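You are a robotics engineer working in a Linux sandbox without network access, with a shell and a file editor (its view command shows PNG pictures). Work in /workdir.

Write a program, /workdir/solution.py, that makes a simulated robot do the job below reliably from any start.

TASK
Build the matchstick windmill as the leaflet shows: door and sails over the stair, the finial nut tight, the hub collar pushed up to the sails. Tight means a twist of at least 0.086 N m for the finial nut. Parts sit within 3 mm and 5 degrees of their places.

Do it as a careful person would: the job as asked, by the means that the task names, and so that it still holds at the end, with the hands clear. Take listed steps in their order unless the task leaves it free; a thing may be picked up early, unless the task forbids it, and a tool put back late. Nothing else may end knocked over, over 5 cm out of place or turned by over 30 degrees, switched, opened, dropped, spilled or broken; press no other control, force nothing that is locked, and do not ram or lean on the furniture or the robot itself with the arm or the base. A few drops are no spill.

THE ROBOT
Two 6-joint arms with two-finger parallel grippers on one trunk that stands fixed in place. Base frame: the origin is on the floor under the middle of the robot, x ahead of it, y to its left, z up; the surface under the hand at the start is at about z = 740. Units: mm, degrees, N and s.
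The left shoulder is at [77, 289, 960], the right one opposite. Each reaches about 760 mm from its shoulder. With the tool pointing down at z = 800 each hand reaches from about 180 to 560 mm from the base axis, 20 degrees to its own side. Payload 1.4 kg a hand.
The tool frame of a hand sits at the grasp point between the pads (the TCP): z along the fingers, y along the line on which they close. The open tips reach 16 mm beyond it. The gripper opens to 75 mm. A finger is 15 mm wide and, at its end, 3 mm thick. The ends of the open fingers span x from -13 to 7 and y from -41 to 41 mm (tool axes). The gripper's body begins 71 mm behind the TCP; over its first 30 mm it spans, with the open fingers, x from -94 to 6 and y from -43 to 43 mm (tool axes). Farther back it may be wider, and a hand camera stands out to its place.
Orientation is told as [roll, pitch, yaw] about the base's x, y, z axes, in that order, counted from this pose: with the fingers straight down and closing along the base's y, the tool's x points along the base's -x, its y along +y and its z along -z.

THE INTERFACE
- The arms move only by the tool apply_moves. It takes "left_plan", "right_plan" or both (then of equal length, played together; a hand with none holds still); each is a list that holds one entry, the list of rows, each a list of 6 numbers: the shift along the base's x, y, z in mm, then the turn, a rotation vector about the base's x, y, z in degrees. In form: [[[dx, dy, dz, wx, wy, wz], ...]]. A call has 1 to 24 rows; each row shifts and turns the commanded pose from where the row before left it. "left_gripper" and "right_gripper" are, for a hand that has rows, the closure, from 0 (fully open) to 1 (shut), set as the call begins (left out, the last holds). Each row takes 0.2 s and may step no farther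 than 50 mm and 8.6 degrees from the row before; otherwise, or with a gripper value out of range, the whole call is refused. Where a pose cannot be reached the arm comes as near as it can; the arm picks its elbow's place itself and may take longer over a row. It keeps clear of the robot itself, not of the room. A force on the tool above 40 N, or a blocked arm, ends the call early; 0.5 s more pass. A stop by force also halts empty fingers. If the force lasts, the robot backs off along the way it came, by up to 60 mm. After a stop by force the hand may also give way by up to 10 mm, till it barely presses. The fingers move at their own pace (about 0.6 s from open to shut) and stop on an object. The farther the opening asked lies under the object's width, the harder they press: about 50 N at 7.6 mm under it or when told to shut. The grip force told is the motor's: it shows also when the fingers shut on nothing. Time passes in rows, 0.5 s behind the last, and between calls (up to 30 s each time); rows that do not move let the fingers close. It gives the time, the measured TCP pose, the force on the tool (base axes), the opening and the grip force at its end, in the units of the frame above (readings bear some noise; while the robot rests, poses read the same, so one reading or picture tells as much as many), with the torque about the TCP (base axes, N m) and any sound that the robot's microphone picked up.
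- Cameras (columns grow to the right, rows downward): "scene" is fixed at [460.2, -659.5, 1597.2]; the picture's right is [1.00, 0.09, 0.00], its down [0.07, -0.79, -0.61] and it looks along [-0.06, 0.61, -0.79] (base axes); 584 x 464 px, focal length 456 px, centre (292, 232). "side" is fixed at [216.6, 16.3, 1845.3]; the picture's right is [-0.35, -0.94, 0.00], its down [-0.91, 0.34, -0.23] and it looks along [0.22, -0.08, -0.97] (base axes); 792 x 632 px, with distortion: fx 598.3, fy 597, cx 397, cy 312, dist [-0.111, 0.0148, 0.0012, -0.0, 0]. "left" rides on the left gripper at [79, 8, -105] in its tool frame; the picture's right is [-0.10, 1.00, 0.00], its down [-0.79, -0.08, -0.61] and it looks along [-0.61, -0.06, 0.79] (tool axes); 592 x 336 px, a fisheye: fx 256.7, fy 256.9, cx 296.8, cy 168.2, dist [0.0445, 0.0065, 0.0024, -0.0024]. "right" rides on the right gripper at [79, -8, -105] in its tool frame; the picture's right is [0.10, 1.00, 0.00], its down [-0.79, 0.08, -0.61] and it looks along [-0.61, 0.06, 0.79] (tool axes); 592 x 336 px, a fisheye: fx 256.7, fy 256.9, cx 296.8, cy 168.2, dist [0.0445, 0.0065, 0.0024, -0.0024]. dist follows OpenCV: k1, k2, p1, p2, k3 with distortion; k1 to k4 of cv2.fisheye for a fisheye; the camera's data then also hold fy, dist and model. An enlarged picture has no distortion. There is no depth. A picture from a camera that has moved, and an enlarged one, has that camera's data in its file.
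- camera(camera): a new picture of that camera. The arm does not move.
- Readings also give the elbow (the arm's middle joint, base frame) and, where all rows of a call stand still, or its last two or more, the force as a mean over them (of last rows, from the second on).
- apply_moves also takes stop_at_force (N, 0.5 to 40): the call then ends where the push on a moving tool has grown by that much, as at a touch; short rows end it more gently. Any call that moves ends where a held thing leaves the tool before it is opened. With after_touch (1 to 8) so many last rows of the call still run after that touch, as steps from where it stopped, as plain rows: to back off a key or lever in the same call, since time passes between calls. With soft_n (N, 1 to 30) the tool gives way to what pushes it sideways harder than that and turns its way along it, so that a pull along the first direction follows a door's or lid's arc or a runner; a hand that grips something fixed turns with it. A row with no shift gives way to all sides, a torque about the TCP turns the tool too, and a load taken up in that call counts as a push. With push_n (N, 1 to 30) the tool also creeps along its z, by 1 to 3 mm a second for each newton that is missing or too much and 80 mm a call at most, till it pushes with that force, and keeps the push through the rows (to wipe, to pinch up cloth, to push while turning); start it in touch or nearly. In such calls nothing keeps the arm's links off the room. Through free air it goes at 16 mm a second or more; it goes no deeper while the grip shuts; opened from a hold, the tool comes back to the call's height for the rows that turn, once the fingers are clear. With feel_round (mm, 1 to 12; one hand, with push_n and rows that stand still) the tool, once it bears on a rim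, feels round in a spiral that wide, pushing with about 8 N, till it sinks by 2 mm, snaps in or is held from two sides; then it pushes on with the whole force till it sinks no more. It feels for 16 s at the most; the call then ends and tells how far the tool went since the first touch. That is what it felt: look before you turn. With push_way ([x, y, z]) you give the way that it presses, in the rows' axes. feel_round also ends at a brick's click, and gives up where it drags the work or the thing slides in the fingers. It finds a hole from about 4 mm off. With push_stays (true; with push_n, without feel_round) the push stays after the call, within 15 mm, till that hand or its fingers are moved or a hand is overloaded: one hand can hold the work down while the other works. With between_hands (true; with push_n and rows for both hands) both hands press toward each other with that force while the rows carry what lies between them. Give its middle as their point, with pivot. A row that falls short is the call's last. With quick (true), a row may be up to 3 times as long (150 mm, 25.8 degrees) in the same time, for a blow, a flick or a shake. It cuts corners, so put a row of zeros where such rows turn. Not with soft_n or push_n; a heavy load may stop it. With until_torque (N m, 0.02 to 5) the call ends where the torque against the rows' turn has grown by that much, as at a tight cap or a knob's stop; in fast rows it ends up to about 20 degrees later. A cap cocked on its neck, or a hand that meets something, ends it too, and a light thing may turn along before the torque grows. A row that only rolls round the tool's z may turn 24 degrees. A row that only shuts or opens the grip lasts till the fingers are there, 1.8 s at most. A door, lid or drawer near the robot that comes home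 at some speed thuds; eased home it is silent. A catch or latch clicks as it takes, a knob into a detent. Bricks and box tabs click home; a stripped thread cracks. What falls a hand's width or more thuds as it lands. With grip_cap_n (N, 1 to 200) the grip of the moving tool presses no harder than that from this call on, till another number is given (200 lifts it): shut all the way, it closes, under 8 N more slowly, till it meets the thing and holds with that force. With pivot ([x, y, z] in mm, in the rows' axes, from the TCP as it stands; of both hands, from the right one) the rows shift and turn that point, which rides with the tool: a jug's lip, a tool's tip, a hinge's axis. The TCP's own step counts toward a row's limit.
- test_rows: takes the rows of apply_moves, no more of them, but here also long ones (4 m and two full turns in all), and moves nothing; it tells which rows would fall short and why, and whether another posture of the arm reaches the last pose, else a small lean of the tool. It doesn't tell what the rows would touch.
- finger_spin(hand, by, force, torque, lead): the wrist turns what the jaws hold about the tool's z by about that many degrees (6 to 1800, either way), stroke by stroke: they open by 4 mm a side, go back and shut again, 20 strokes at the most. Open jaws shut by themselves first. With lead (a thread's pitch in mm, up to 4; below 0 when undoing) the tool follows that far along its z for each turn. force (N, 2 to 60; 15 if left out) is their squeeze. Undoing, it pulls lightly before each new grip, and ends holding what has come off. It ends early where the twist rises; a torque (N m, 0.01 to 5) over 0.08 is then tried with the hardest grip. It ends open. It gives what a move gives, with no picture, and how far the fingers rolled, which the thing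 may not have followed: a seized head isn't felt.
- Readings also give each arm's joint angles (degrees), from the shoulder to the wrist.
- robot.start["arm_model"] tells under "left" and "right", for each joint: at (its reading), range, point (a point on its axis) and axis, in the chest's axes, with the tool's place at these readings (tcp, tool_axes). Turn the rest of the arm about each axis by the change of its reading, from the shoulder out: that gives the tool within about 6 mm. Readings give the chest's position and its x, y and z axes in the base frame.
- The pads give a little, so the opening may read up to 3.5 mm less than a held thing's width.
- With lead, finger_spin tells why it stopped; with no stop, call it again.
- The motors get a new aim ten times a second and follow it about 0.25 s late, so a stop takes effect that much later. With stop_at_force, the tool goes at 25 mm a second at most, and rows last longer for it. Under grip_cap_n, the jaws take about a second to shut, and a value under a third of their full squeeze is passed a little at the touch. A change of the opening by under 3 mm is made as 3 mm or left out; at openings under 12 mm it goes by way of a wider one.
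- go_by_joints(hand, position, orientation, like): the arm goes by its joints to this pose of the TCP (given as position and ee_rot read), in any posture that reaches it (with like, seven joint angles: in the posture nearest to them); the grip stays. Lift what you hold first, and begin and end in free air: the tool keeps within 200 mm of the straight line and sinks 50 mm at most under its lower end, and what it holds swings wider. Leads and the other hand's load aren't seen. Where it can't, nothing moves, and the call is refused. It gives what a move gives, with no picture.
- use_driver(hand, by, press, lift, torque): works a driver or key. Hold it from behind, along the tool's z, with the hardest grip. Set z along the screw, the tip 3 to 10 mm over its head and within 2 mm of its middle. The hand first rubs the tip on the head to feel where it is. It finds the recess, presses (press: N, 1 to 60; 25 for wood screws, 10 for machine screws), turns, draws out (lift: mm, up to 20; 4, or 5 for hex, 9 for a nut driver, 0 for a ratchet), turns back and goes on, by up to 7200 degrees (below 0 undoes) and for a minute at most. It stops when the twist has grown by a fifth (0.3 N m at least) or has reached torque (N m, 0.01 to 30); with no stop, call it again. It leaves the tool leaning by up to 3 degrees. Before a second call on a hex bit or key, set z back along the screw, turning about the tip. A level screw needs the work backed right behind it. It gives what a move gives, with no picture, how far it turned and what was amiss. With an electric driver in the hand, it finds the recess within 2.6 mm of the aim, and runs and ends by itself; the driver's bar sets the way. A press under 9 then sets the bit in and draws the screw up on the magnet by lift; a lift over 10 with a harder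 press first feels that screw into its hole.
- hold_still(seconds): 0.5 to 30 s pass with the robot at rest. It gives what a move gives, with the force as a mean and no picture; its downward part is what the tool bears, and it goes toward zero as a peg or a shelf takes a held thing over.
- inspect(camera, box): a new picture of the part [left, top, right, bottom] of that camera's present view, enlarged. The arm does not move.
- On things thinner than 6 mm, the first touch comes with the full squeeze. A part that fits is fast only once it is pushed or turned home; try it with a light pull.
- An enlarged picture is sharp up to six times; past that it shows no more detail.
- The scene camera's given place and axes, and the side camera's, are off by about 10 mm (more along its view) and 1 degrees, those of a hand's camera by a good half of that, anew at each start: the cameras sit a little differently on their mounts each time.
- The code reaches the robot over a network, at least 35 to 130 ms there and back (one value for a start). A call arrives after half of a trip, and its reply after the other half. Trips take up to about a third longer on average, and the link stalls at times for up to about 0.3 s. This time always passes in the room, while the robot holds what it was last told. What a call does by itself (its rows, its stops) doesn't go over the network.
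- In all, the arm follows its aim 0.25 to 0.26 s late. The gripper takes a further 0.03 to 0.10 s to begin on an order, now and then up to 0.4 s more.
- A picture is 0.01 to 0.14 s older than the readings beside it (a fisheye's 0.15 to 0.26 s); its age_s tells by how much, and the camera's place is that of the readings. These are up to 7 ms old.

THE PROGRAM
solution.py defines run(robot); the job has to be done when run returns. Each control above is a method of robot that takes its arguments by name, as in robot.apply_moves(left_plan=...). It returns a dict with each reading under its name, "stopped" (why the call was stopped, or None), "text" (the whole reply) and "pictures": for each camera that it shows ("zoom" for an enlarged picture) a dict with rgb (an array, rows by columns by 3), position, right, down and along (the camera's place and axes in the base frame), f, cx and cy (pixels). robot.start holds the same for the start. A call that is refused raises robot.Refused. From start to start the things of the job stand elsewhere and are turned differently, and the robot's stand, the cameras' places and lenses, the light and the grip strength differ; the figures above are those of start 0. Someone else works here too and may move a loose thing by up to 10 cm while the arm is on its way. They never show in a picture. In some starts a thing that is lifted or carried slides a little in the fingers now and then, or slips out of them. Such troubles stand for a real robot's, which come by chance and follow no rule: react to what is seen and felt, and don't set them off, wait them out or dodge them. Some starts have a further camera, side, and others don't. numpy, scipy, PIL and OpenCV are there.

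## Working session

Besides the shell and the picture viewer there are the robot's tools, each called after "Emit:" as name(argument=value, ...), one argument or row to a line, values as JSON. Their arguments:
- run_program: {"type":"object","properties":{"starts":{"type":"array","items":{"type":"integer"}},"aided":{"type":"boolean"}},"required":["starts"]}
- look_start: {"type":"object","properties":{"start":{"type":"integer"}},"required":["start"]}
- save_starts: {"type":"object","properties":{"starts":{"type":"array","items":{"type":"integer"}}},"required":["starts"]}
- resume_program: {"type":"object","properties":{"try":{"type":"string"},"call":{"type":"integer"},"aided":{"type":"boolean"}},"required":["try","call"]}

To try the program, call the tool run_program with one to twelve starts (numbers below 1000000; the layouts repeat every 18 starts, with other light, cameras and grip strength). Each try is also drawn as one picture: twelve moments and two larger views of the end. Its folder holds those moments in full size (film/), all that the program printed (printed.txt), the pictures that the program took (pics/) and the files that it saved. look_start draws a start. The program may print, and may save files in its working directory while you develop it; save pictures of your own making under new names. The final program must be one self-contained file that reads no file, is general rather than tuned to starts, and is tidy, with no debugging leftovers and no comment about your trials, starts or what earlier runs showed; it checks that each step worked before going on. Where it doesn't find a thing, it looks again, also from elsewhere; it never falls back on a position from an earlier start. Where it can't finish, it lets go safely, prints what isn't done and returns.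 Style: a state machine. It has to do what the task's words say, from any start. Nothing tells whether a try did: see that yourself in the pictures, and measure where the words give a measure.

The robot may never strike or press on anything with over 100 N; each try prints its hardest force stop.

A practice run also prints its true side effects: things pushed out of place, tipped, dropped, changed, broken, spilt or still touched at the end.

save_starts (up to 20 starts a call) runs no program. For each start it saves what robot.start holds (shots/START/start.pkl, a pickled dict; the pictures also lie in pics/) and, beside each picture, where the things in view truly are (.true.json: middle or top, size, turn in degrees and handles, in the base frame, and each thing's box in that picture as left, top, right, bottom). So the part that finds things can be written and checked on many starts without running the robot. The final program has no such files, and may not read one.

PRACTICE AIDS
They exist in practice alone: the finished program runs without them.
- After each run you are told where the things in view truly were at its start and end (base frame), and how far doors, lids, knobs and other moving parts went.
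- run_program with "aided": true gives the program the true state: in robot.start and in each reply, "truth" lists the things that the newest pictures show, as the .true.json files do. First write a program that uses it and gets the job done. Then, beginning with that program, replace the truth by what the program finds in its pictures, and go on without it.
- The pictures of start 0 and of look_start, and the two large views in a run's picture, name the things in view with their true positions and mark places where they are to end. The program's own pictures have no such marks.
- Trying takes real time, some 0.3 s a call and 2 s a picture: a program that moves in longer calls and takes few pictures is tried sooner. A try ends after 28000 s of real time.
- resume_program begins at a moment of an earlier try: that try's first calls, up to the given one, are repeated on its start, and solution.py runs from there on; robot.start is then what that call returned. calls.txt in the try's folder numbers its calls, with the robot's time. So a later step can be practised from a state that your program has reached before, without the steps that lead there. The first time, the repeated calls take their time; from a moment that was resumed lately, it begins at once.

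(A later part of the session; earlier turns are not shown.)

```bash
cd /workdir; cat src/k_find.py
```

```text
from j_plan import *

# ----------------------------------------------------------------------------
# Finding loose parts: guess poses from the colours, then fit them to the edges
# ----------------------------------------------------------------------------

LEVEL = spread([3, 3, 0.3], [0.3, 0.3, 6])
LEANING = spread(3, 8)
# The middles of the patches, on a hand's own side of the board, in which it looks the table over.
PATCHES = [(110, 85), (-110, 85), (-110, 255), (110, 255), (110, 425), (-110, 425)]


class Missing(Trouble):
    """A part is not where it was thought to be."""

    def __init__(self, part):
        super().__init__(f"the {part.name} is not where it was")
        part.forget()


class Elsewhere(Trouble):
    """A part is seen, but lies otherwise than was thought."""


class Unseen(Trouble):
    """The pictures do not show a part well enough."""


class Evidence:
    """For each pixel of a view, how much likelier it shows each material than the empty table."""

    def __init__(self, view, board, known, backdrop):
        self.view = view
        rgb = view.plain(view.target)
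        costs = costs_of(cv2.GaussianBlur(rgb, (0, 0), 1.0)[::2, ::2])
        empty = np.minimum(costs[..., [MAT, TABLE, BLACK]].min(2), 3)
        uv = 2.0 * np.stack(np.indices(empty.shape)[::-1], -1).reshape(-1, 2)
        materials = view.cast(uv, [board])[1].reshape(empty.shape)
        self.mat, rim = materials == MAT, cv2.dilate(np.uint8(materials == RIM), np.ones((3, 3))) > 0
        empty[rim] = np.minimum(empty[rim], costs[rim][:, [RIM, BEECH, WOOD]].min(1))
        self.odds = np.clip(empty[..., None] - costs[..., :BEECH], -2.5, 2.5).astype(np.float16)
        self.odds[..., STEEL:] = np.maximum(self.odds[..., STEEL:], -1) + 0.3
        least = costs[..., :STEEL].min(2, keepdims=True)
        self.colours = ((costs[..., :STEEL] < least + 0.5) & (least < empty[..., None] - 1)
                        & ~view.covered(backdrop)[::2, ::2, None])
        self.free = np.ones(empty.shape, bool)
        self.cover(view.screens + list(known))

    def cover(self, bodies):
        mask = cv2.dilate(self.view.covered(bodies).astype(np.uint8), np.ones((7, 7)))
        self.free = self.free & (mask[::2, ::2] == 0)

    def look_up(self, points, materials):
        """The odds of materials at points in the camera's frame, and whether the picture tells anything there."""
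        view = self.view
        uv = points[..., :2] / points[..., 2:] * view.f + view.middle
        u, v = np.moveaxis(np.clip(uv / 2 + 0.5, 0, np.array(self.free.shape[::-1]) - 1).astype(int), -1, 0)
        behind_board = self.mat[v, u] & (points @ view.pose[2, :3] + view.pose[2, 3] < MAT_HEIGHT - 1)
        return self.odds[v, u, materials], view.shows(uv, 0) & self.free[v, u] & ~behind_board

    def nearness(self, depth):
        """How much larger an area at some depth shows than at the view's target."""
        return np.clip(self.view.local(self.view.target)[2] / depth, 0.7, 1.4) ** 2

    def weigh(self, skin, poses):
        """For a stack of poses, roughly: the odds summed over the part's area, and the share of it in view."""
        view, out = self.view, np.zeros((2, len(poses)))
        near = np.flatnonzero(view.shows(view.project(poses[:, :3, 3]), -90) & (view.local(poses[:, :3, 3])[:, 2] > 30))
        if len(near):
            local = (inv(view.pose) @ poses[near]).astype(np.float32)
            ways = ((local[:, None, :3, 3] @ local[:, :3, :3])[:, 0] @ skin.WAYS.T).argmax(1)
            points = apply(local, skin.points[ways])
            odds, seen = self.look_up(points, skin.materials[ways])
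            areas = skin.areas[ways] * self.nearness(points[..., 2].mean(1))
            out[:, near] = (seen * odds).mean(1, dtype=float) * areas, seen.mean(1)
        return out

    def weigh_closely(self, body):
        """The odds summed over the area that a body covers, and that area, in square mm."""
        view, step = self.view, max(0.6, body.shape.radius / 50)
        scale = view.f / max(view.local(body.centre)[2], 30)
        corners = np.clip(view.project(apply(body.pose, body.shape.corners)), 0, view.size)
        uv = np.stack(np.meshgrid(*(np.arange(low, high, step * scale) for low, high in
                                    zip(corners.min(0), corners.max(0)))), -1).reshape(-1, 2)
        depth, materials = view.cast(uv, [body])[:2]
        hit = materials != OTHER
        odds, seen = self.look_up(view.rays(uv[hit]) @ view.pose[:3, :3] * depth[hit, None], materials[hit])
        return np.array([odds[seen].sum(dtype=float), seen.sum()]) * step ** 2 * self.nearness(view.f / scale)


class Sighting:
    """A part fitted to some views, and how well the colours and the edges bear that out."""

    def __init__(self, part, at, doubt, evidence, others, reach, start=None):
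        fit = fit_shape(part.shape, at, doubt, [e.view for e in evidence], others, reach, start)
        odds, area = sum(e.weigh_closely(Body(part.shape, fit.pose)) for e in evidence)
        self.pose, self.doubt, self.share = fit.pose, fit.doubt, fit.share
        self.evidence, self.colour = [copy.copy(e) for e in evidence], odds / (area + 1)
        self.merit = odds / 100 + 0.1 * fit.count * (2 - 1 / max(fit.share, 0.05))
        self.good = self.share > 0.45 and self.colour > 0.2 and fit.count > 12
        self.sharp = self.share > (0.58 if self.colour > -0.8 else 0.7) and fit.count > 30
        self.lead = np.inf

    def sights(self):
        return np.array([unit(self.pose[:3, 3] - e.view.pose[:3, 3]) for e in self.evidence])


class Finder:
    """Finds where the loose parts lie."""

    def __init__(self, scene):
        self.scene, self.random = scene, scene.random

    def evidence(self, view, part=None):
        scene = self.scene
        known = scene.bodies([scene.board, part]) + scene.presumed([part])
        return Evidence(view, scene.board, known, [scene.surroundings])

    def floor(self, points):
        """The height of the table, the board, the cleats or the ground under some points."""
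        local = points[..., :2] - self.scene.board.pose[:2, 3]
        on_board = (np.abs(local) < BOARD_SIZE / 2).all(-1)
        beyond = np.abs(local - GROUND_ON_BOARD[:2, 3]) - GROUND_SIZE[:2] / 2
        on_cleat = (beyond.max(-1) < 10) & (beyond.min(-1) < -10)
        raised = np.where(beyond.max(-1) < 0, GROUND_SIZE[2], 8 * on_cleat)
        return MAT_HEIGHT + BOARD_THICKNESS * (on_board - 1.0) + raised

    def settle(self, part, poses):
        """Lets poses down onto what lies under them, and tells where that is flat; there the part lies level."""
        outline = np.vstack([part.shape.corners, part.skin.samples[:60]])
        flat = np.ptp(self.floor(apply(poses, outline)), axis=1) == 0
        up = (poses[:, :3, :3] @ part.ups[(poses[:, 2, :3] @ part.ups.T).argmax(1)][..., None])[..., 0]
        tilt = np.arccos(np.clip(up[:, 2], -1, 1))
        poses = part.turned(poses, unit(np.cross(up, Z)) * (tilt * (flat | (tilt < 4 * DEG)))[:, None])
        points = apply(poses, outline)
        poses[:, 2, 3] += (self.floor(points) - points[..., 2]).max(1)
        return poses, flat

    def traces(self, part, evidence):
        """The lines of sight, as eyes and rays, to pixels of the part's most telling colour."""
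        eyes, rays, board = [], [], self.scene.board.pose[:3, 3]
        for e in evidence:
            mask = e.free & e.colours[..., part.colour]
            uv = 2.0 * np.argwhere(cv2.erode(mask.astype(np.uint8), np.ones((2, 2))))[:, ::-1]
            uv = uv[(np.abs(e.view.on_plane(uv, MAT_HEIGHT) - board)[:, :2] < BOARD_SIZE / 2 + [130, 200]).all(1)]
            rays.append(e.view.rays(uv))
            eyes.append(np.tile(e.view.pose[:3, 3], (len(uv), 1)))
        return np.vstack(eyes), np.vstack(rays)

    def guesses(self, part, eyes, rays):
        """For each line of sight, a chance pose in which it would meet that colour on the part."""
        random, count, board = self.random, len(rays), self.scene.board.pose[:3, 3]
        spots = meet_level(eyes, rays, MAT_HEIGHT + 10)
        rests = np.array([rest for rest, _ in part.rests])
        rests = rests[np.maximum(random.integers(-len(rests) // 3, len(rests), count), 0)]
        poses = pose(turn(Z, random.uniform(0, 2 * np.pi, count)), spots) @ rests
        beyond = np.abs(spots - board)[:, :2] - BOARD_SIZE / 2
        outward = np.eye(3)[beyond.argmax(1)] * np.sign(spots - board)
        tilt = random.uniform(-25, 40, count).clip(0) * DEG * (np.abs(beyond.max(1)) < part.shape.radius + 10)
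        poses = part.turned(poses, np.cross(Z, outward) * tilt[:, None])
        own = random.choice(part.skin.samples[part.skin.sample_materials == part.colour], count)
        for _ in range(2):
            points = apply(self.settle(part, poses)[0], own[:, None])[:, 0]
            poses[:, :3, 3] += meet_level(eyes, rays, points[:, 2:]) - points
        return self.settle(part, poses)[0]

    def scores(self, part, evidence, poses):
        odds, shown = sum(e.weigh(part.skin, poses) for e in evidence)
        inside = self.scene.surroundings.shape.distance(poses[:, :3, 3] - self.scene.board.pose[:3, 3]) < -8
        return np.where(inside, -np.inf, odds / np.maximum(shown, 1))

    def likeliest(self, part, evidence, poses):
        """Improves guesses by the colours alone, and gives the best few that are turned unlike."""
        for width in (1, 0.7, 0.5, 0.35, 0.25, 0.15, 0):
            scores, best = self.scores(part, evidence, poses), []
            for k in np.argsort(-scores)[:300]:
                if len(best) < 7 and all(part.apart(poses[k], poses[b])[1] > 30 for b in best):
                    best.append(k)
            if width:
                steps = self.random.normal(size=(len(best) * 40, 6)) * width
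                steps *= self.random.uniform(0.2, 1.2, (len(steps), 1))
                steps *= np.r_[[0.2 * part.shape.radius] * 3, 10 * DEG, 10 * DEG, 20 * DEG]
                tries = shift(steps[:, :3]) @ part.turned(np.repeat(poses[best], 40, 0), steps[:, 3:])
                poses = np.vstack([poses[best], self.settle(part, tries)[0]])
        return [poses[k] for k in best if scores[k] > 0.7 * scores[best[0]] > 0][:4]

    def shown(self, part, at, evidence):
        return np.array([e.weigh(part.skin, at[None])[1, 0] for e in evidence])

    def showing(self, part, at, evidence):
        """The few views that show most of a part at a pose."""
        shown = self.shown(part, at, evidence)
        return [evidence[k] for k in np.argsort(-shown)[:5] if shown[k] > 0.3]

    def sight_resting(self, part, at, evidence):
        poses, flat = self.settle(part, at[None])
        return Sighting(part, poses[0], LEVEL if flat[0] else LEANING, evidence, self.scene.bodies([part]), 4)

    def best_of(self, part, sightings):
        """The best of some sightings, with its lead over those that are turned otherwise."""
        best = max(sightings, key=lambda s: s.merit)
        rivals = [s.merit for s in sightings if part.apart(s.pose, best.pose)[1] > 20]
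        best.lead = best.merit - max(rivals, default=-np.inf)
        return best

    def sight_leaning(self, part, at, evidence):
        return Sighting(part, at, LEANING, evidence, self.scene.bodies([part]), 4)

    def propped(self, part, sighting):
        """A sighting in which the part leans on something unknown, if that fits clearly better."""
        best, hinges = sighting, 9 * DEG * turn(Z, np.arange(6) * 60 * DEG)[:, 0]
        while best.share < 0.75:
            poses = np.vstack([best.pose[None], part.turned(np.array([best.pose] * len(hinges)), hinges)])
            lowest = apply(poses, part.shape.corners)[..., 2].min(1)
            poses[:, 2, 3] += lowest[0] - lowest
            better = max((self.sight_leaning(part, at, best.evidence) for at in poses), key=lambda s: s.merit)
            if better.merit < best.merit or better.share < best.share + 0.06:
                break
            best = better
        return best if best.share > max(0.55, sighting.share + 0.15) else sighting

    def rivals(self, part, sighting):
        """The sightings of the ways to lie that look much like this one."""
        poses, level = [sighting.pose @ turned for turned in part.lookalikes], part.tilt(sighting.pose) < 2 * DEG
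        sight, steepest = self.sight_resting if level else self.sight_leaning, max(part.tilt(sighting.pose), 14 * DEG)
        return [sight(part, at, sighting.evidence) for at in poses if part.tilt(at) < steepest + 4 * DEG]

    def identify(self, part, evidence, near=None):
        """The best sighting of a part in some views, if need be only near a point; None if it is not there."""
        eyes, rays = self.traces(part, evidence)
        if near is not None:
            close = norm(np.cross(near - eyes, rays)) < part.shape.radius + 10
            eyes, rays = eyes[close], rays[close]
        spots = meet_level(eyes, rays, MAT_HEIGHT + 10)
        for _ in range(5):
            if len(rays) < 12:
                break
            _, cell, crowd = np.unique(spots[:, :2] // 30, axis=0, return_inverse=True, return_counts=True)
            chance = 1 / (crowd[cell.ravel()] + 40.0)
            picked = self.random.choice(len(rays), 700, p=chance / chance.sum())
            poses = self.guesses(part, eyes[picked], rays[picked])
            likeliest = spots[picked[self.scores(part, evidence, poses).argmax()]]
            close = norm(spots - likeliest) < max(part.shape.radius, 30)
            picked = self.random.choice(np.flatnonzero(close), 600)
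            poses = self.likeliest(part, evidence, self.guesses(part, eyes[picked], rays[picked]))
            if poses and (showing := self.showing(part, poses[0], evidence)):
                found = [self.sight_resting(part, at, showing) for at in poses]
                best = self.best_of(part, found)
                if best.colour > 0.6 and (part.handled or near is not None):
                    best = self.propped(part, best)
                    found = [best] + [s for s in found if part.apart(s.pose, best.pose)[1] > 20]
                if best.share > 0.35:
                    best = self.best_of(part, found + self.rivals(part, best))
                if best.good or best.sharp and near is not None:
                    return best
            eyes, rays, spots = eyes[~close], rays[~close], spots[~close]
        return None

    def record(self, part, sighting):
        part.pose, part.sighting = sighting.pose, sighting
        part.in_holder = part.holder is not None and part.apart(part.pose, self.scene.board.pose @ part.holder)[0] < 4
        note('seen', part, sighting)  #dev

    def record_all(self, views, wanted=None):
        """Notes every part that is not yet known and shows in some views, the showiest first."""
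        evidence = [self.evidence(view, wanted) for view in views]
        order = [part for part in self.scene.parts if part.holder is None or part is wanted]
        for part in 2 * sorted(order, key=lambda part: -part.showiness):
            if part.pose is None and (sighting := self.identify(part, evidence)):
                self.record(part, sighting)
                for e in evidence:
                    e.cover([part])

    def look_in_holder(self, part):
        """Looks from both sides whether a part stands in its holder."""
        scene, evidence = self.scene, []
        held = Body(part.shape, scene.board.pose @ part.holder)
        hand = scene.hands[int(held.centre[1] < 150)]
        scene.park(scene.other(hand))
        for swing in np.radians([45, -35] + self.random.uniform(-10, 10, 2)):
            with contextlib.suppress(NoWay):
                sight = turn(Z, swing) @ (0.75, 0, -0.66)
                view = scene.look_along(hand, held.centre, part.shape.radius + 30, sight, 300)
                evidence.append(self.evidence(view, part))
                sighting = Sighting(part, held.pose, spread(1, 2), evidence, scene.bodies([part]), 3)
                note('holder', sighting.share, sighting.colour)  #dev
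                seen = sighting.good or sighting.sharp and sighting.colour > 0
                if seen and part.apart(sighting.pose, held.pose)[0] < 3:
                    self.record(part, sighting)

    def view_of_patch(self, hand, point, swing=0.0):
        self.scene.park(self.scene.other(hand))
        return self.scene.look_along(hand, point, 150, turn(Z, hand.bearing(point) + swing) @ (0.6, 0, -0.8))

    def survey(self, swing=0.0):
        """Looks the whole table over."""
        views = []
        for hand, (x, y) in itertools.product(self.scene.hands, PATCHES):
            with contextlib.suppress(NoWay):
                views.append(self.view_of_patch(hand, apply(self.scene.board.pose, (x, y * hand.side, 0)), swing))
        self.record_all(views)

    def search(self, part):
        """Looks for a part round where it was last and then all over the table, from changing directions."""
        scene = self.scene
        if part.holder is not None:
            self.look_in_holder(part)
            part.last_place = (scene.board.pose @ part.holder)[:3, 3]
        points = apply(scene.board.pose, [(x, y * side, 0) for side in (1, -1) for x, y in PATCHES])
        swings, looks, views = np.radians([0, 50, -50] + self.random.uniform(-10, 10, 3)), [], []
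        if part.last_place is not None:
            points = points[np.argsort(norm(points - part.last_place))]
            looks = [(swing, np.r_[part.last_place[:2], MAT_HEIGHT]) for swing in swings]
        for swing, point in looks + list(itertools.product(swings, points)):
            if part.pose is None:
                with contextlib.suppress(NoWay):
                    views = views[-3:] + [self.view_of_patch(scene.hands[int(point[1] < 200 * swing)], point, swing)]
                    self.record_all(views, part)
        if part.pose is None:
            raise Unseen(f"the {part.name} is not to be found")

    def is_clear(self, part):
        """Whether the views so far leave no doubt how a part lies."""
        sighting = part.sighting
        if sighting is None or part.in_holder:
            return True
        sights, plain = sighting.sights(), part.tilt(part.pose) < 2 * DEG and not part.handled
        close = np.array([e.view.f > 4 * e.view.local(part.centre)[2] for e in sighting.evidence])
        return (sighting.lead > (2 if plain else 5) and self.shown(part, part.pose, sighting.evidence).max() > 0.7
                and (plain or (sights @ sights.T).min() < np.cos(25 * DEG))
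                and (part.bore is None or (close & (part.along_bore(sights) > 0.6)).any()))

    def view_from_elsewhere(self, part):
        """A close view of a part from a direction unlike those from which it has been seen."""
        scene, options = self.scene, []
        for hand in scene.hands:
            tools, sights = scene.viewpoints(hand, part.centre, (230, 300, 380))
            ways = unit(sights)
            costs = (4 * (ways @ part.sighting.sights().T).max(1) + norm(sights) / 300 + 3 * (ways[:, 2] + 0.6) ** 2
                     + 20 * np.maximum(ways[:, 2] + 0.4, 0) + 20 * np.maximum(0.75 - part.along_bore(ways), 0))
            options.append((np.sort(costs)[:8].mean() if len(costs) else np.inf, hand, tools, costs))
        for _, hand, tools, costs in sorted(options, key=lambda option: option[0]):
            with contextlib.suppress(NoWay):
                scene.park(scene.other(hand))
                scene.go_to_best(hand, tools, costs, apply(part.pose, part.skin.samples[:12]), [part])
                return scene.look(hand, part.centre, part.shape.radius + 35)
        raise NoWay(f"no camera gets a view of the {part.name}")

    def sight_again(self, part, evidence):
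        """A sighting of a part where it is known to lie, or None."""
        kept = (self.sight_resting if part.tilt(part.pose) < 2 * DEG else self.sight_leaning)(part, part.pose, evidence)
        best = self.best_of(part, [kept] + self.rivals(part, kept))
        return best if best.good or best.sharp else None

    def examine(self, part):
        """Looks at a part from further directions until it is clear how it lies."""
        missed = False
        for _ in range(3):
            if not self.is_clear(part):
                new = self.evidence(self.view_from_elsewhere(part), part)
                stayed = new.weigh(part.skin, part.pose[None])[0, 0] > 0
                evidence = [new] + part.sighting.evidence[:4 * stayed]
                sighting = self.identify(part, evidence, part.centre) or stayed and self.sight_again(part, evidence)
                if sighting:
                    self.record(part, sighting)
                elif missed:
                    raise Missing(part)
                else:
                    missed = True
                    self.scene.poor_eyes.append(new.view.pose[:3, 3])

    def confirm(self, hand, part):
        """Checks and refines a loose part's pose from where a hand is, if the camera has a view of it."""
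        evidence = [self.evidence(self.scene.look(hand, part.centre, part.shape.radius + 25), part)]
        doubt = spread(1, 2) if part.in_holder else LEVEL / 3 if part.tilt(part.pose) < 2 * DEG else spread(1.5, 3)
        sighting = Sighting(part, part.pose, doubt, evidence, self.scene.bodies([part]), 4)
        note('confirm', part, sighting)  #dev
        if self.shown(part, part.pose, evidence)[0] < 0.15:
            return

        def is_near(found):
            return np.less(part.apart(found.pose, part.pose), (5, 12)).all()

        if not (is_near(sighting) and (sighting.sharp or sighting.share > (0.35 if part.in_holder else 0.5)
                                       and sighting.colour > 0.2)):
            found = self.identify(part, evidence)
            if found and not is_near(found):
                self.record(part, found)
                raise Elsewhere(f"the {part.name} lies otherwise than was thought")
            if not found and not (is_near(sighting) and sighting.share > 0.42 and sighting.colour > -0.5):
                raise Missing(part)
            sighting = sighting if sighting.share > 0.35 and is_near(sighting) else found
        part.pose = sighting.pose
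        if part.bore is not None and part.sighting is None:
            part.sighting, sighting.lead = sighting, 0

    def sight_load(self, hand, views, thorough=False):
        """Finds how a part sits in a hand, also after it has slid or turned between the pads."""
        part, tool = hand.load.part, views[0].tool
        evidence, others = [self.evidence(view, part) for view in views], self.scene.bodies([part])
        doubt = oriented(spread([2.5, 0.5, 2.5], [1.2, 5, 1.2]), tool)

        def sight(at, slack=1):
            return Sighting(part, at, carried(doubt * slack, at[:3, 3] - tool[:3, 3]), evidence, others, 3)

        def departure(poses):
            return norm(gaps(poses @ inv(hand.load.pose), tool[None]) * [1, 1, 1, 30, 30, 30]) / 4

        found = [sight(tool @ hand.load.pose)]
        if found[0].share < 0.6 or not found[0].good:
            slides = np.stack(np.meshgrid(range(-15, 16, 3), 0, range(-15, 22, 3)), -1).reshape(-1, 3)
            poses = (tool @ pose(turn(Y, np.arange(-48, 49, 6) * DEG)[:, None], slides)
                     @ hand.load.pose).reshape(-1, 4, 4)
            scores = sum(e.weigh(part.skin, poses)[0] for e in evidence) / 100 - departure(poses)
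            for _ in range(4):
                best = poses[scores.argmax()]
                found.append(sight(best, 4))
                scores[norm(gaps(poses, best[None]) * [1, 1, 1, 30, 30, 30]) < 7] = -np.inf
        best = max(found, key=lambda s: s.merit - departure(s.pose[None])[0])
        if thorough:
            rival = max([sight(best.pose @ turned) for turned in part.lookalikes] + [best], key=lambda s: s.merit)
            best = rival if rival.merit > best.merit + 2 else best
        note('load', part, best, tool @ hand.load.pose, len(found))  #dev
        if not best.sharp and (best.share < 0.35 or best.colour < 0):
            raise Unseen(f"the {part.name} is not seen in the hand")
        hand.load.pose = inv(tool) @ best.pose
```

```bash
cd /workdir; cat src/i_parts.py; cat src/g_hand.py
```

```text
from h_scene import *

# ----------------------------------------------------------------------------
# The parts: how each can rest, how it can be held, and where it goes
# ----------------------------------------------------------------------------


def turns_about(axis, count):
    return list(pose(turn(axis, np.arange(count) * 2 * np.pi / count)))


ANYWHERE = (-200, 200)
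LIFT = 34.0             # how far a part is lifted straight up
HOVER = 12.0            # how far a part waits before it meets its parent
PUSH_GAP = 4.0          # how far the finger tips wait before a part that they are going to push


class Grip:
    """Two faces that lie across y, and the turns that give the part's like pairs of faces.

    The pads should cover the faces, which span xs and zs, about the point best. The finger tips
    keep a margin inside x_room and z_room, on the sides that they point toward, and the fingers
    keep off the spans in the_way. They may open wider than the faces by any of spares.
    """

    def __init__(self, width, xs, zs, best, x_room=ANYWHERE, z_room=ANYWHERE, turns=(np.eye(4),),
                 margins=(4, 2.5), cost=0, the_way=((0, 0), (0, 0)), spares=(16, 10, 6)):
        self.width, self.spans, self.best = width, np.array([xs, zs], float), np.array(best, float)
        self.room, self.turns, self.margins, self.cost = np.array([x_room, z_room]), turns, margins, cost
        self.the_way, self.spares = the_way, spares

    def placements(self):
        """For each way the fingers can point, the best tool poses and their costs."""
        def lattice(spans, step):
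            return np.stack(np.meshgrid(*(np.arange(low + step / 2, high, step) for low, high in spans)),
                            -1).reshape(-1, 2)

        def under_finger(points):
            across, along = np.moveaxis(points, -1, 0)
            return (along < 0) & (along > -26) & (across < 6) & (across > 0.8 * along - 6.9)

        near = np.clip(self.spans, self.best[:, None] - 16, self.best[:, None] + 16)
        face, tips = lattice(near, 1.5), lattice(self.best[:, None] + [-12, 12], 1)
        obstacle = lattice(self.the_way, 0.5)
        for sign, angle in itertools.product((1, -1), range(0, 360, 10)):
            rot = aligning(Y, sign * Y) @ turn(Y, angle * DEG)
            axes = rot[::2, ::2]
            covered, blocked = (under_finger((points - tips[:, None]) @ axes) for points in (face, obstacle))
            count = covered.sum(1) + 1e-6
            cost = 9 * np.exp(-count * 1.5 ** 2 / 60) + norm(covered @ face / count[:, None] - self.best) / 2.5
            corners = tips[:, None] + np.outer([-6.9, 6], axes[:, 0])
            inside = np.c_[corners.min(1) - self.room[:, 0], self.room[:, 1] - corners.max(1)]
            inside = inside[:, np.r_[-axes[:, 1], axes[:, 1]] > -0.1].min(1) - 100 * blocked.any(1)
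            for k in {np.where(inside >= margin, cost, np.inf).argmin() for margin in self.margins}:
                if inside[k] >= min(self.margins) and count[k] * 1.5 ** 2 > 26:
                    tip = np.array([tips[k, 0], 0, tips[k, 1]])
                    yield pose(rot, tip - rot @ (0, 0, FINGER[0][0])), self.cost + cost[k]


class Grasp:
    """The tool's pose in a part's frame, the width it closes on, and how much less it is liked."""

    def __init__(self, tool, width, cost, openings):
        self.tool, self.width, self.cost, self.openings = tool, width, cost, openings


class Part(Body):
    """A part of the kit. It goes along way, over the last depth mm, to its seat on its parent.

    Its mouth has to pass a tight place on its guide gate mm before the seat, and is then turned on
    by twist. From catch mm beyond the gate it stays on by itself. Once let go, it may fall short of
    its seat by leeway mm, which is more where a later step takes it home. A level part slides best
    if it lifts the front of its parent by rise degrees; it may be let go halt mm early, and then pushed.
    If it has a bore, only a close look along that axis tells how it is turned.
    """

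    def __init__(self, name, solids, symmetries, grips, parent, seat, depth, way=-Z):
        super().__init__(Shape(solids), None)
        self.name, self.symmetries, self.grips = name, symmetries, grips
        self.parent, self.seat, self.depth, self.way = parent, seat, depth, way
        self.mouth, self.gate, self.twist = way * (self.shape.corners @ way).max(), depth, 0.0
        self.level = abs(way[2]) < 0.5
        self.guide, self.catch, self.leeway, self.rise = parent, 4.5 if self.level else 2, 1.8, 0.0
        self.holder, self.least_tilt, self.halt, self.bore = None, 15 * DEG, 0.0, None
        self.sighting, self.last_place, self.shunned = None, None, []
        self.in_holder = self.handled = self.built = False
        self.skin = Skin(self.shape)
        shares = np.bincount(self.skin.sample_materials, minlength=STEEL)[:STEEL]
        self.colour = np.argmax(shares * np.where(np.arange(STEEL) == WOOD, 0.25, 1))
        self.showiness = self.skin.areas.mean() * np.mean(self.skin.materials < STEEL) * (2 + (self.colour != WOOD))
        self.rests = self.find_rests()
        self.ups = np.array([(rest @ s)[2, :3] for rest, _ in self.rests for s in symmetries])
        self.lookalikes = self.find_lookalikes()
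        self.grasps = self.find_grasps()

    def find_rests(self):
        """The unlike ways to lie on a plane at height 0, each with the tilt that it can stand."""
        hulls = [ConvexHull(corners) for corners, material in self.shape.solids if material != DARK]
        mass = np.average([h.points.mean(0) for h in hulls], 0, [h.volume for h in hulls])
        corners, rests = np.vstack([h.points for h in hulls]), []
        for *down, offset in np.unique(ConvexHull(corners).equations.round(4), axis=0):
            rest = pose(aligning(down, -Z), (0, 0, -offset))
            rest[:2, 3] = -apply(rest, self.shape.centre)[:2]
            points, middle = apply(rest, corners), apply(rest, mass)
            foot = ConvexHull(points[points[:, 2] < 0.3, :2], qhull_options="QJ").equations
            tilt = np.arctan2(-(foot[:, :2] @ middle[:2] + foot[:, 2]).max(), middle[2])
            alike = any((s[:3, :3] @ down) @ other[2, :3] < -0.98 for s in self.symmetries for other, _ in rests)
            if tilt > 1.8 * DEG and not alike:
                rests.append((rest, tilt))
        return sorted(rests, key=lambda r: -r[0][2, 2] - r[1] / 10)

    def find_lookalikes(self):
        """The turns that are no symmetries and yet leave the part looking much the same."""
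        corners = max(self.shape.solids, key=lambda solid: ConvexHull(solid[0]).volume)[0]
        middles = [(corners.min(0) + corners.max(0)) / 2, self.shape.centre]
        found = [np.eye(4)]
        for axis, eighths in itertools.product((Z, X, Y), range(1, 8)):
            turns = [about(middle, turn(axis, eighths * 45 * DEG)) for middle in middles]
            offs = [np.abs(self.shape.distance(apply(turned, self.skin.samples))).mean() for turned in turns]
            turned = turns[np.argmin(offs)]
            if min(offs) < 0.085 * self.shape.radius and all(self.apart(turned, other)[1] > 20 for other in found):
                found.append(turned)
        return found[1:]

    def apart(self, a, b):
        """By how many mm and degrees two poses differ, symmetries aside."""
        cosine = (np.einsum("sij,ij->s", np.array(self.symmetries)[:, :3, :3], a[:3, :3].T @ b[:3, :3]).max() - 1) / 2
        return norm(apply(a, self.shape.centre) - apply(b, self.shape.centre)), np.arccos(np.clip(cosine, -1, 1)) / DEG

    def tilt(self, at):
        """By how much a pose is off the nearest way to rest."""
        return np.arccos(min((self.ups @ at[2, :3]).max(), 1))

    def along_bore(self, sights):
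        """How nearly some lines of sight run along the bore, from 0 to 1."""
        return 1 if self.bore is None else np.abs(unit(sights) @ self.pose[:3, :3] @ self.bore)

    def turned(self, poses, vectors):
        """A stack of poses, each turned about the part's middle by a rotation vector."""
        centres = apply(poses, self.shape.centre[None])[:, 0]
        rots = Rotation.from_rotvec(vectors).as_matrix() @ poses[:, :3, :3]
        return pose(rots, centres - rots @ self.shape.centre)

    def find_grasps(self):
        """All ways to put the pads on the gripping places without the hand meeting the part."""
        grasps, itself = [], [Body(self.shape, np.eye(4))]
        for grip in self.grips:
            tools, costs = (np.array(a) for a in zip(*grip.placements()))

            def fits(opening, backs, room):
                balls, ways = gripper_balls(opening), [grip.turns[0] @ tools @ shift(0, 0, -back) for back in backs]
                return np.min([clearance(apply(way, balls[:, :3]), balls[:, 3], itself, 3) for way in ways], 0) > room

            openings = [min(grip.width + spare, FULL_OPENING) for spare in grip.spares]
            opened = np.transpose([fits(opening, (0, 8, 16, 28), 0.25) for opening in openings])
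            for k in np.flatnonzero(fits(grip.width + 2.5, (0,), 0.1) & opened.any(1)):
                wide = list(itertools.compress(openings, opened[k]))
                grasps += [Grasp(turned @ tools[k], grip.width, costs[k], wide) for turned in grip.turns]
        return grasps

    def pushes(self):
        """Ways to put the finger tips before a level part: shut at the shaft's end, or else astride the shaft."""
        opening = 0.0 if self.guide is self.parent else 15.5
        face, tip = shift((self.shape.low[0] - PUSH_GAP) * X), shift(-FINGER[0][1], 0, -FINGER[0][0])
        return [Grasp(face @ rolled @ pose(tool_axes(0, lean * DEG)) @ tip, opening, 0, [opening])
                for rolled in turns_about(X, 16) for lean in (48, 58, 68)]

    def forget(self):
        if self.pose is not None:
            self.last_place = self.centre
        self.pose, self.sighting, self.in_holder, self.built = None, None, False, False

    def goal(self, short=0.0):
        """The pose that falls short of the seat by so much."""
        return self.parent.pose @ shift(-short * self.way) @ self.seat

    def place(self):
        """The pose in a mill that is built without any play."""
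        return (self.parent.place() if isinstance(self.parent, Part) else self.parent.pose) @ self.seat

    def miss(self, at):
        """How far a pose falls short of the seat, and how far its mouth lies beside the way there."""
        off = (apply(at, self.mouth) - apply(self.goal(), self.mouth)) @ self.parent.pose[:3, :3]
        return -off @ self.way, norm(np.cross(off, self.way))

    def skew(self):
        """The motion by which the guide is off its seat on the parent."""
        return np.eye(4) if self.guide is self.parent else self.guide.pose @ inv(self.guide.goal())

    def entered(self, at):
        """How far the mouth has got beyond the gate."""
        return self.gate - self.miss(inv(self.skew()) @ at)[0]

    def astray(self, at):
        """How far the mouth lies beside the guide's opening."""
        return self.miss(inv(self.skew()) @ at)[1]

    def is_on_guide(self):
        """Whether the mouth has met a guide that is loose in its own seat."""
        return self.guide is not self.parent and self.is_at_seat(self.pose) and self.entered(self.pose) > -1

    def sticks(self):
        """Whether the part clings to its guide and has drawn that out."""
        return self.is_on_guide() and self.guide.miss(self.guide.pose)[0] > 3

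    def is_caught(self):
        return self.pose is not None and self.is_at_seat(self.pose) and self.entered(self.pose) > self.catch

    def is_seated(self):
        return self.is_caught() and self.miss(self.pose)[0] < self.leeway

    def is_at_seat(self, at):
        """Whether a pose lies on the last stretch of the way to the seat."""
        short, aside = self.miss(inv(self.skew()) @ at) if self.guide.built else (np.inf, np.inf)
        return -6 < short < self.depth + 6 and aside < 8

    def lift(self, at):
        """The motion that takes the part from a pose into free air: off its seat, or else straight up."""
        if self.is_at_seat(at):
            return self.goal(self.depth + HOVER) @ inv(self.goal(self.miss(at)[0]))
        return shift(LIFT * Z)


def make_parts(ground):
    """The parts in the leaflet's order."""
    once, square, eighths = turns_about(Z, 1), turns_about(Z, 4), turns_about(Z, 8)[:4]

    def by_peg(z, cost):
        return Grip(16, (-8, 8), (z, z + 10), (0, z + 5), z_room=(z, 200), turns=square[:2], cost=cost)

    def by_wall(width):
        half = 0.207 * width
        return Grip(width - 2, (-half, half), (0, 30), (0, 18), (-half - 4, half + 4), (0, 200), eighths, (8,))

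    def tier(name, width, band, parent, height):
        return Part(name, tier_solids(width, band), square, [by_wall(width), by_peg(30, 3)],
                    parent, shift(0, 0, height), 11)

    def sail(name, colour, seat, depth):
        blades = [end @ pose(turn(Z, 90 * DEG)) for end in turns_about(X, 2)]
        grips = [Grip(5, (21.3, 65.9), (-11.8, 11.8), (y, 0), (18, 200), (-11.8, 11.8), blades, (4, 13), cost)
                 for y, cost in ((35, 0), (52, 1))]
        grips.append(Grip(23.5, (-3.5, 3.5), (-11.7, 11.7), (0, 0), (-3.5, 3.5), turns=[pose(turn(X, 90 * DEG))],
                          margins=(1.5, -0.6), cost=3))
        grips.append(Grip(23.5, (-3.5, 3.5), (2, 11.7), (0, 7), (-3.5, 3.5), turns=turns_about(X, 2),
                          margins=(-0.6,), cost=8, the_way=((-3, 3), (-2.75, 2.75)), spares=(6,)))
        part = Part(name, sail_solids(colour), [a @ b for a in turns_about(X, 2) for b in turns_about(Z, 2)],
                    grips, head, shaft.seat @ seat, depth, X)
        part.lookalikes += [shift(0, -10.6, 0), shift(0, 10.6, 0)]
        return part

    stair = Part("stair", stair_solids(), once, [Grip(24, (-4, 16), (0, 13), (7, 7), z_room=(0, 200), margins=(4, 2))],
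                 ground, shift(-38, 0, 12), 7)
    door = Part("door tier", door_tier_solids(), once, [by_wall(60), by_peg(30, 3)], ground, shift(TOWER_ON_GROUND), 11)
    wide = tier("wide tier", 55, RED, door, 30)
    by_boss = Grip(49, (-10, 10), (5, 18), (0, 12), z_room=(5, 200), turns=eighths)
    gallery = Part("gallery", gallery_solids(), square, [by_boss, by_peg(18, 2)], wide, shift(0, 0, 30), 11)
    medium = tier("medium tier", 49, BLUE, gallery, 18)
    narrow = tier("narrow tier", 44, GREEN, medium, 30)
    by_sides = Grip(40, (-30, 45), (0, 26), (2, 15), z_room=(0, 200), margins=(6,))
    by_top = Grip(15, (-7.5, 7.5), (26, 34), (0, 30), z_room=(26, 200), turns=square[1:2], margins=(1.5,), cost=5)
    by_height = Grip(26, (12, 45), (-20, 20), (22, 0), z_room=(-20, 20), turns=[pose(turn(X, 90 * DEG), (0, 0, 13))],
                     margins=(6,), cost=2, the_way=((-10, 10), (-10, 10)))
    head = Part("head", head_solids(), once, [by_sides, by_top, by_height], narrow, shift(0, 0, 30), 11)
    roof = Part("roof", roof_solids(), square,
                [Grip(44, (-22, 22), (0, 9), (0, 5), z_room=(0, 200), turns=square[:2], margins=(0.4,))],
                head, shift(0, 0, 26), 31.5)
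    by_rim = Grip(17.8, (-3.5, 3.5), (0, 12), (0, 6), (-8.9, 8.9), (-1, 200), turns_about(Z, 24)[:12], (3,))
    nut = Part("finial nut", nut_solids(), turns_about(Z, 24), [by_rim], head, shift(0, 0, 48), 9.5)
    by_faces = [Grip(5, (-7.5, 26.5), (18, 46), best, z_room=(13, 200), margins=(6,), cost=cost)
                for best, cost in (((4, 31), 0), ((13, 37), 2))]
    by_edges = Grip(34, (-2.5, 2.5), (27, 39), (0, 33), (-2.5, 2.5), turns=[pose(turn(Z, 90 * DEG), (9.5, 0, 0))],
                    margins=(-0.3,), cost=6)
    vane = Part("tail vane", vane_solids(), once, by_faces + [by_edges], head, shift(33.5, 0, 13), 13)
    by_block = Grip(16, (-16, 0), (-8, 8), (-8, 0), (-200, 0), (-8, 8), turns_about(X, 4)[:2])
    shaft = Part("wind shaft", shaft_solids(), turns_about(X, 4), [by_block], head, shift(-30, 0, 15.4), 19, X)
    red = sail("red sail", RED, shift(-19.5, 0, 0), 29.5)
    blue = sail("blue sail", BLUE, pose(turn(X, 90 * DEG), (-26.5, 0, 0)), 22.5)
    by_flats = Grip(22, (-6, 6), (-4.6, 4.6), (0, 0), (-6, 6), (-11, 11), turns_about(X, 8)[:4], (3, 2))
    collar = Part("hub collar", collar_solids(), [a @ b for a in turns_about(X, 4) for b in turns_about(Z, 2)],
                  [by_flats], head, shaft.seat @ shift(-36, 0, 0), 15.5, X)
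    nut.least_tilt = vane.least_tilt = 7 * DEG
    roof.gate, vane.catch, shaft.catch, shaft.rise, collar.catch = 22.5, 5, 7.5, 1.5, 6
    nut.twist, nut.catch, nut.leeway = -70 * DEG, 1.5, 8
    shaft.leeway, red.leeway, blue.leeway, collar.leeway = 2.5, 2.5, 2.5, 1.3
    red.guide = blue.guide = collar.guide = shaft
    collar.halt, collar.bore = 4.0, X
    vane.holder, blue.holder = shift(60, -365, 0), pose(turn(X, 90 * DEG), (-100, -275, 66))
    return [stair, door, wide, gallery, medium, narrow, head, roof, nut, vane, shaft, red, blue, collar]
from f_space import *

# ----------------------------------------------------------------------------
# A hand: its moves against the joints' friction, its grip and its camera
# ----------------------------------------------------------------------------

FULL_OPENING = 75.0
PAD = np.array([0.0, 0.0, 10.0])
# For each joint: its dead band by friction, the run-up that it needs, and how its stops scatter.
FRICTION = np.radians([0.35, 1.15, 0.7, 0.65, 0.65, 0.6])
RUN_UP = np.radians([0.6, 1.0, 1.0, 1.2, 0.9, 1.0])
SCATTER = np.radians([0.12, 0.35, 0.35, 0.17, 0.1, 0.2])
# How far it trails its command when it creeps down or up, and what share of a row's step comes on top.
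TRAIL = np.radians([[-0.37, -0.62, -0.88, -0.68, -0.62, -0.48], [0.33, 0.72, 0.68, 0.48, 0.55, 0.48]])
DRAG = np.array([0.05, 0.45, 0.1, 0.4, 0.35, 0.35])


class Trouble(Exception):
    """A step did not work."""


class NoWay(Trouble):
    """An arm cannot get to a pose."""


class Stopped(Trouble):
    """A move ended early."""


class Load:
    """A part in a hand: the grasp that was meant, and the part's pose in the tool's frame."""

    def __init__(self, part, grasp, at):
        self.part, self.grasp, self.pose = part, grasp, at

    def centred(self):
        """The pose with the gripped faces flat on the pads and midway between them."""
        tools = self.pose @ np.array([grasp.tool for grasp in self.part.grasps])
        tool = tools[np.argmax(tools[:, 1, 1] - norm(tools[:, :3, 3]) / 2000)]
        flat = about(PAD, aligning(tool[:3, 1], Y))
        return shift(-(flat @ tool)[1, 3] * Y) @ flat @ self.pose

    def slip(self): return gap(self.centred() @ inv(self.pose) @ shift(PAD), shift(PAD))  #dev


@functools.lru_cache(200)
def gripper_shape(side, opening):
    """Each side has a shape of its own, by which its gripper is told from the other."""
    return Shape(finger_solids(opening) + [PALM], 3, traced=4)


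def camera_pose(picture):
    u, _, v = np.linalg.svd(np.c_[picture["right"], picture["down"], picture["along"]])
    return pose(u @ v, picture["position"])


class Hand:
    """One arm with its gripper and camera. Poses are true ones unless they are called read."""

    def __init__(self, robot, name):
        self.robot, self.name, self.side = robot, name, SIDES[name]
        self.model, self.play = ArmModel(self.side), np.zeros(6)
        self.read(robot.start)
        self.command, self.in_step = self.q.copy(), True
        self.trail = TRAIL.copy()
        self.lens = robot.start["pictures"][name]
        self.read_mount = inv(self.reading) @ camera_pose(self.lens)
        self.mount_error, self.mount_known = np.eye(4), False
        rgb = self.lens["rgb"].reshape(-1, 3) + 1.0
        rgb = rgb[rgb.max(1) > np.percentile(rgb.max(1), 35)]
        self.gain, self.balanced = 1 / np.median(rgb / rgb.mean(1, keepdims=True), 0), 0
        self.load = None

    def read(self, reply):
        angles = Rotation.from_euler("xyz", reply[f"{self.name}_ee_rot"], degrees=True)
        self.reading = pose(angles.as_matrix() @ DOWN, reply[f"{self.name}_position"])
        self.q = inverse(self.side, self.reading)
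        self.opening = reply[f"{self.name}_grip_width"]
        self.force = np.array(reply[f"{self.name}_ft_force"])  #dev
        self.reply = reply

    @property
    def tool(self):
        return self.model.true(self.q, self.play)

    @property
    def mount(self):
        return self.mount_error @ self.read_mount

    def holds(self):
        """Whether the load is still between the fingers."""
        return self.load is not None and self.opening > max(self.load.grasp.width - 6, 0.8)

    def bearing(self, point):
        """The heading from the shoulder toward a point."""
        return np.arctan2(*(point - shoulder(self.side))[1::-1])

    def gripper(self):
        return Body(gripper_shape(self.side, round(self.opening * 4) / 4), self.tool)

    def arm(self, q=None):
        """The beam and the arm's links, from the shoulder out."""
        stand, frames = self.model.ends(self.model.x)[0], links(self.side, self.q if q is None else q)
        return [Body(BEAM, stand @ shift(BEAM_MIDDLE))] + [Body(s, stand @ frames[k]) for k, s in LINK_SHAPES.items()]

    def outline(self):
        return [self.gripper()] + self.arm()[1:]

    # Moves

    def run(self, commands, **options):
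        """Plays a list of joint commands, split where one is too long for a row."""
        steps = []
        for before, command in itertools.pairwise([self.command, *commands]):
            steps.extend(joint_line(self.side, before, command, 48))
        for first in range(0, len(steps), 24):
            chunk, before = np.array(steps[first:first + 24]), self.q
            tools = forward(self.side, np.vstack([self.command, chunk]))
            rows = gaps(tools[:-1], tools[1:]) / np.r_[1, 1, 1, DEG, DEG, DEG]
            self.read(self.robot.apply_moves(**{f"{self.name}_plan": [rows.tolist()]}, **options))
            self.command = chunk[-1]
            self.track_backlash(before, chunk)
            if self.reply["stopped"]:
                self.command = self.q.copy()
                raise Stopped(f"the {self.name} arm was stopped: {self.reply['stopped']}")
            held_off = body_room(self.side, chunk).min() < 20 and np.abs(self.command - self.q)[3:].max() > 3.5 * DEG
            if held_off or "out of reach" in self.reply["text"]:
                self.reset()
                raise NoWay(f"the {self.name} arm fell short")

    def reset(self):
        """Sets the commanded pose outright, after a call that has left it somewhere near the hand."""
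        self.command, before = self.q.copy(), self.q
        angles = Rotation.from_matrix(self.reading[:3, :3] @ DOWN).as_euler("xyz", degrees=True)
        try:
            self.read(self.robot.go_by_joints(hand=self.name, like=self.reply[f"{self.name}_joint angles"],
                                              position=self.reading[:3, 3].tolist(), orientation=angles.tolist()))
            self.in_step = True
        except self.robot.Refused:
            self.in_step = False
        self.track_backlash(before, [self.command])

    def track_backlash(self, before, commands):
        motor = [before]
        for command in commands:
            motor.append(np.clip(motor[-1], command - self.trail[1], command - self.trail[0]))
        steps = np.diff(motor, axis=0)
        made, wanted = self.q - before, motor[-1] - before
        one_way = np.abs(steps).sum(0) < np.abs(wanted) + 0.1 * DEG
        for step in np.where(one_way, made / len(steps), steps):
            self.play = np.clip(self.play + step / ArmModel.BACKLASH, -1, 1)

    def follow(self, path, **options):
        """Goes through joint readings, leading each joint by as much as it trails."""
        way, run, commands = np.zeros(6), np.zeros(6), []
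        for step, q in zip(np.diff([self.q, *path], axis=0), path):
            way, run = np.clip(way + step / (0.25 * FRICTION), -1, 1), np.where(run * step < 0, 0, run) + step
            drag = DRAG * np.clip(step, -DEG, DEG)
            commands.append(q + self.trail.mean(0) + way * np.diff(self.trail, axis=0)[0] / 2 + drag)
        self.run(commands, **options)
        for joint in np.flatnonzero((np.abs(run) > 2 * FRICTION) & (np.abs(step) < DEG)):
            k, trailed = int(run[joint] > 0), (self.command - self.q - drag)[joint]
            self.trail[k, joint] += 0.08 * np.clip(trailed - self.trail[k, joint], -0.4 * DEG, 0.4 * DEG)

    def joints_along(self, tools):
        """Joint readings for a row of poses that begins where the hand is."""
        path, play = self.model.joints(tools, self.play), [self.play]
        for step in np.diff(np.vstack([self.q, path]), axis=0):
            play.append(np.clip(play[-1] + step / ArmModel.BACKLASH, -1, 1))
        return self.model.joints(tools, np.array(play[1:]))

    def glide(self, tool, step=6.0):
        """Goes straight to a pose, by step mm a row and more slowly at the end."""
        way = gap(self.tool, tool)
        near = moved(self.tool, way * max(1 - step / 3 / (norm(way[:3]) + 1e-6), 0))
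        self.follow(self.joints_along(np.vstack([straight(self.tool, near, step), straight(near, tool, 1.1)])))

    def peck(self, point, spot, way, beyond):
        """Carries a point of the tool through a spot and some way beyond, by turning one joint alone."""
        driver, rate, rest = self.line_up(point, spot, way)
        command, length = rest.copy(), (spot - apply(self.tool, point)) @ way + beyond
        command[driver] = self.q[driver] + rate * length + np.sign(rate) * FRICTION[driver] * 1.3
        self.run([*np.linspace(rest, command, 5), command])

    def line_up(self, point, spot, way, tolerance=0.45):
        """Sets two joints so that a turn of a third carries a point of the tool through a spot.

        A joint cannot make a small step, for it sticks and then slips; so it takes a run-up, from
        the side away from the work, until it happens to stop in the right place. Gives the third
        joint and its turn for a millimetre along way.
        """
        slopes = jacobian(self.side, self.q, apply(self.tool, point))[:3].T
        driver = int(np.argmax(np.abs(unit(slopes) @ way) - 0.1 * (norm(slopes) < 300) - (norm(slopes) < 120)))
        pair = list(max(itertools.combinations(np.delete(np.arange(5), driver), 2), key=lambda two: abs(
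            np.linalg.det(unit(slopes[[driver, *two]]))) / (norm(slopes) * SCATTER)[list(two)].sum()))
        sides = np.where(slopes @ way > 0, 1.0, -1.0)
        rest, lead = self.q.copy(), FRICTION * 1.25
        for attempt in range(14):
            turns = np.zeros(6)
            for _ in range(2):
                reached = apply(self.model.true(self.q + turns, self.play), point)
                turns[[driver] + pair] += np.linalg.solve(slopes[[driver] + pair].T, spot - reached)
            across = (slopes - np.outer(slopes @ way / (slopes[driver] @ way), slopes[driver])) * turns[:, None]
            if norm(across.sum(0)) < tolerance * (1 + attempt / 14):
                break
            moving = [j for j in pair if norm(across[j]) > 0.6 * tolerance] or pair
            play = np.where(np.isin(np.arange(6), moving), sides, self.play)
            wanted = self.q + turns + ArmModel.BACKLASH * (play - self.play)
            back, fore = rest.copy(), rest.copy()
            back[moving] = (wanted - sides * (RUN_UP + FRICTION))[moving]
            fore[moving] = (wanted + sides * lead)[moving]
            self.run([back, back, back, fore, fore])
            self.play[moving] = sides[moving]
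            lead[moving] += 0.6 * (sides * (wanted - self.q))[moving]
            rest[moving] = (self.q + 0.3 * sides * FRICTION)[moving]
        return driver, 1 / (slopes[driver] @ way), rest

    def grip(self, opening, **options):
        closure = float(np.clip(1 - opening / FULL_OPENING, 0, 1))
        self.run([self.command], **{f"{self.name}_gripper": closure}, **options)

    def squeeze(self, force):
        self.grip(0, grip_cap_n=force)
        if self.reply[f"{self.name}_grasp_force"] < 0.6 * force:
            self.run([self.command] * 3)

    def back_off(self, distance):
        self.glide(self.tool @ shift(0, 0, -distance))

    # The camera

    def picture(self, point, radius):
        """An enlarged view of a ball in the room."""
        lens, local = self.lens, apply(inv(self.tool @ self.mount), point)
        off = np.arctan2(norm(local[:2]), local[2])
        off *= 1 + sum(k * off ** (2 * n + 2) for n, k in enumerate(lens["dist"]))
        middle = unit(local[:2]) * off * lens["f"] + [lens["cx"], lens["cy"]]
        size = np.array(lens["rgb"].shape[1::-1])
        half = np.clip(np.arctan2(radius, norm(local)) * lens["f"], 50, size[1] / 2)
        middle = np.clip(middle, half, size - half)
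        frame = np.r_[middle - half, middle + half].round().astype(int).tolist()
        picture = self.robot.inspect(camera=self.name, box=frame)["pictures"]["zoom"]
        mount = self.mount_error @ inv(self.reading) @ camera_pose(picture)
        mount[:3, 3] = self.mount[:3, 3]
        return View(picture, self.tool, mount, point, self.gain, [self.gripper(), *self.arm()[:3]])
```

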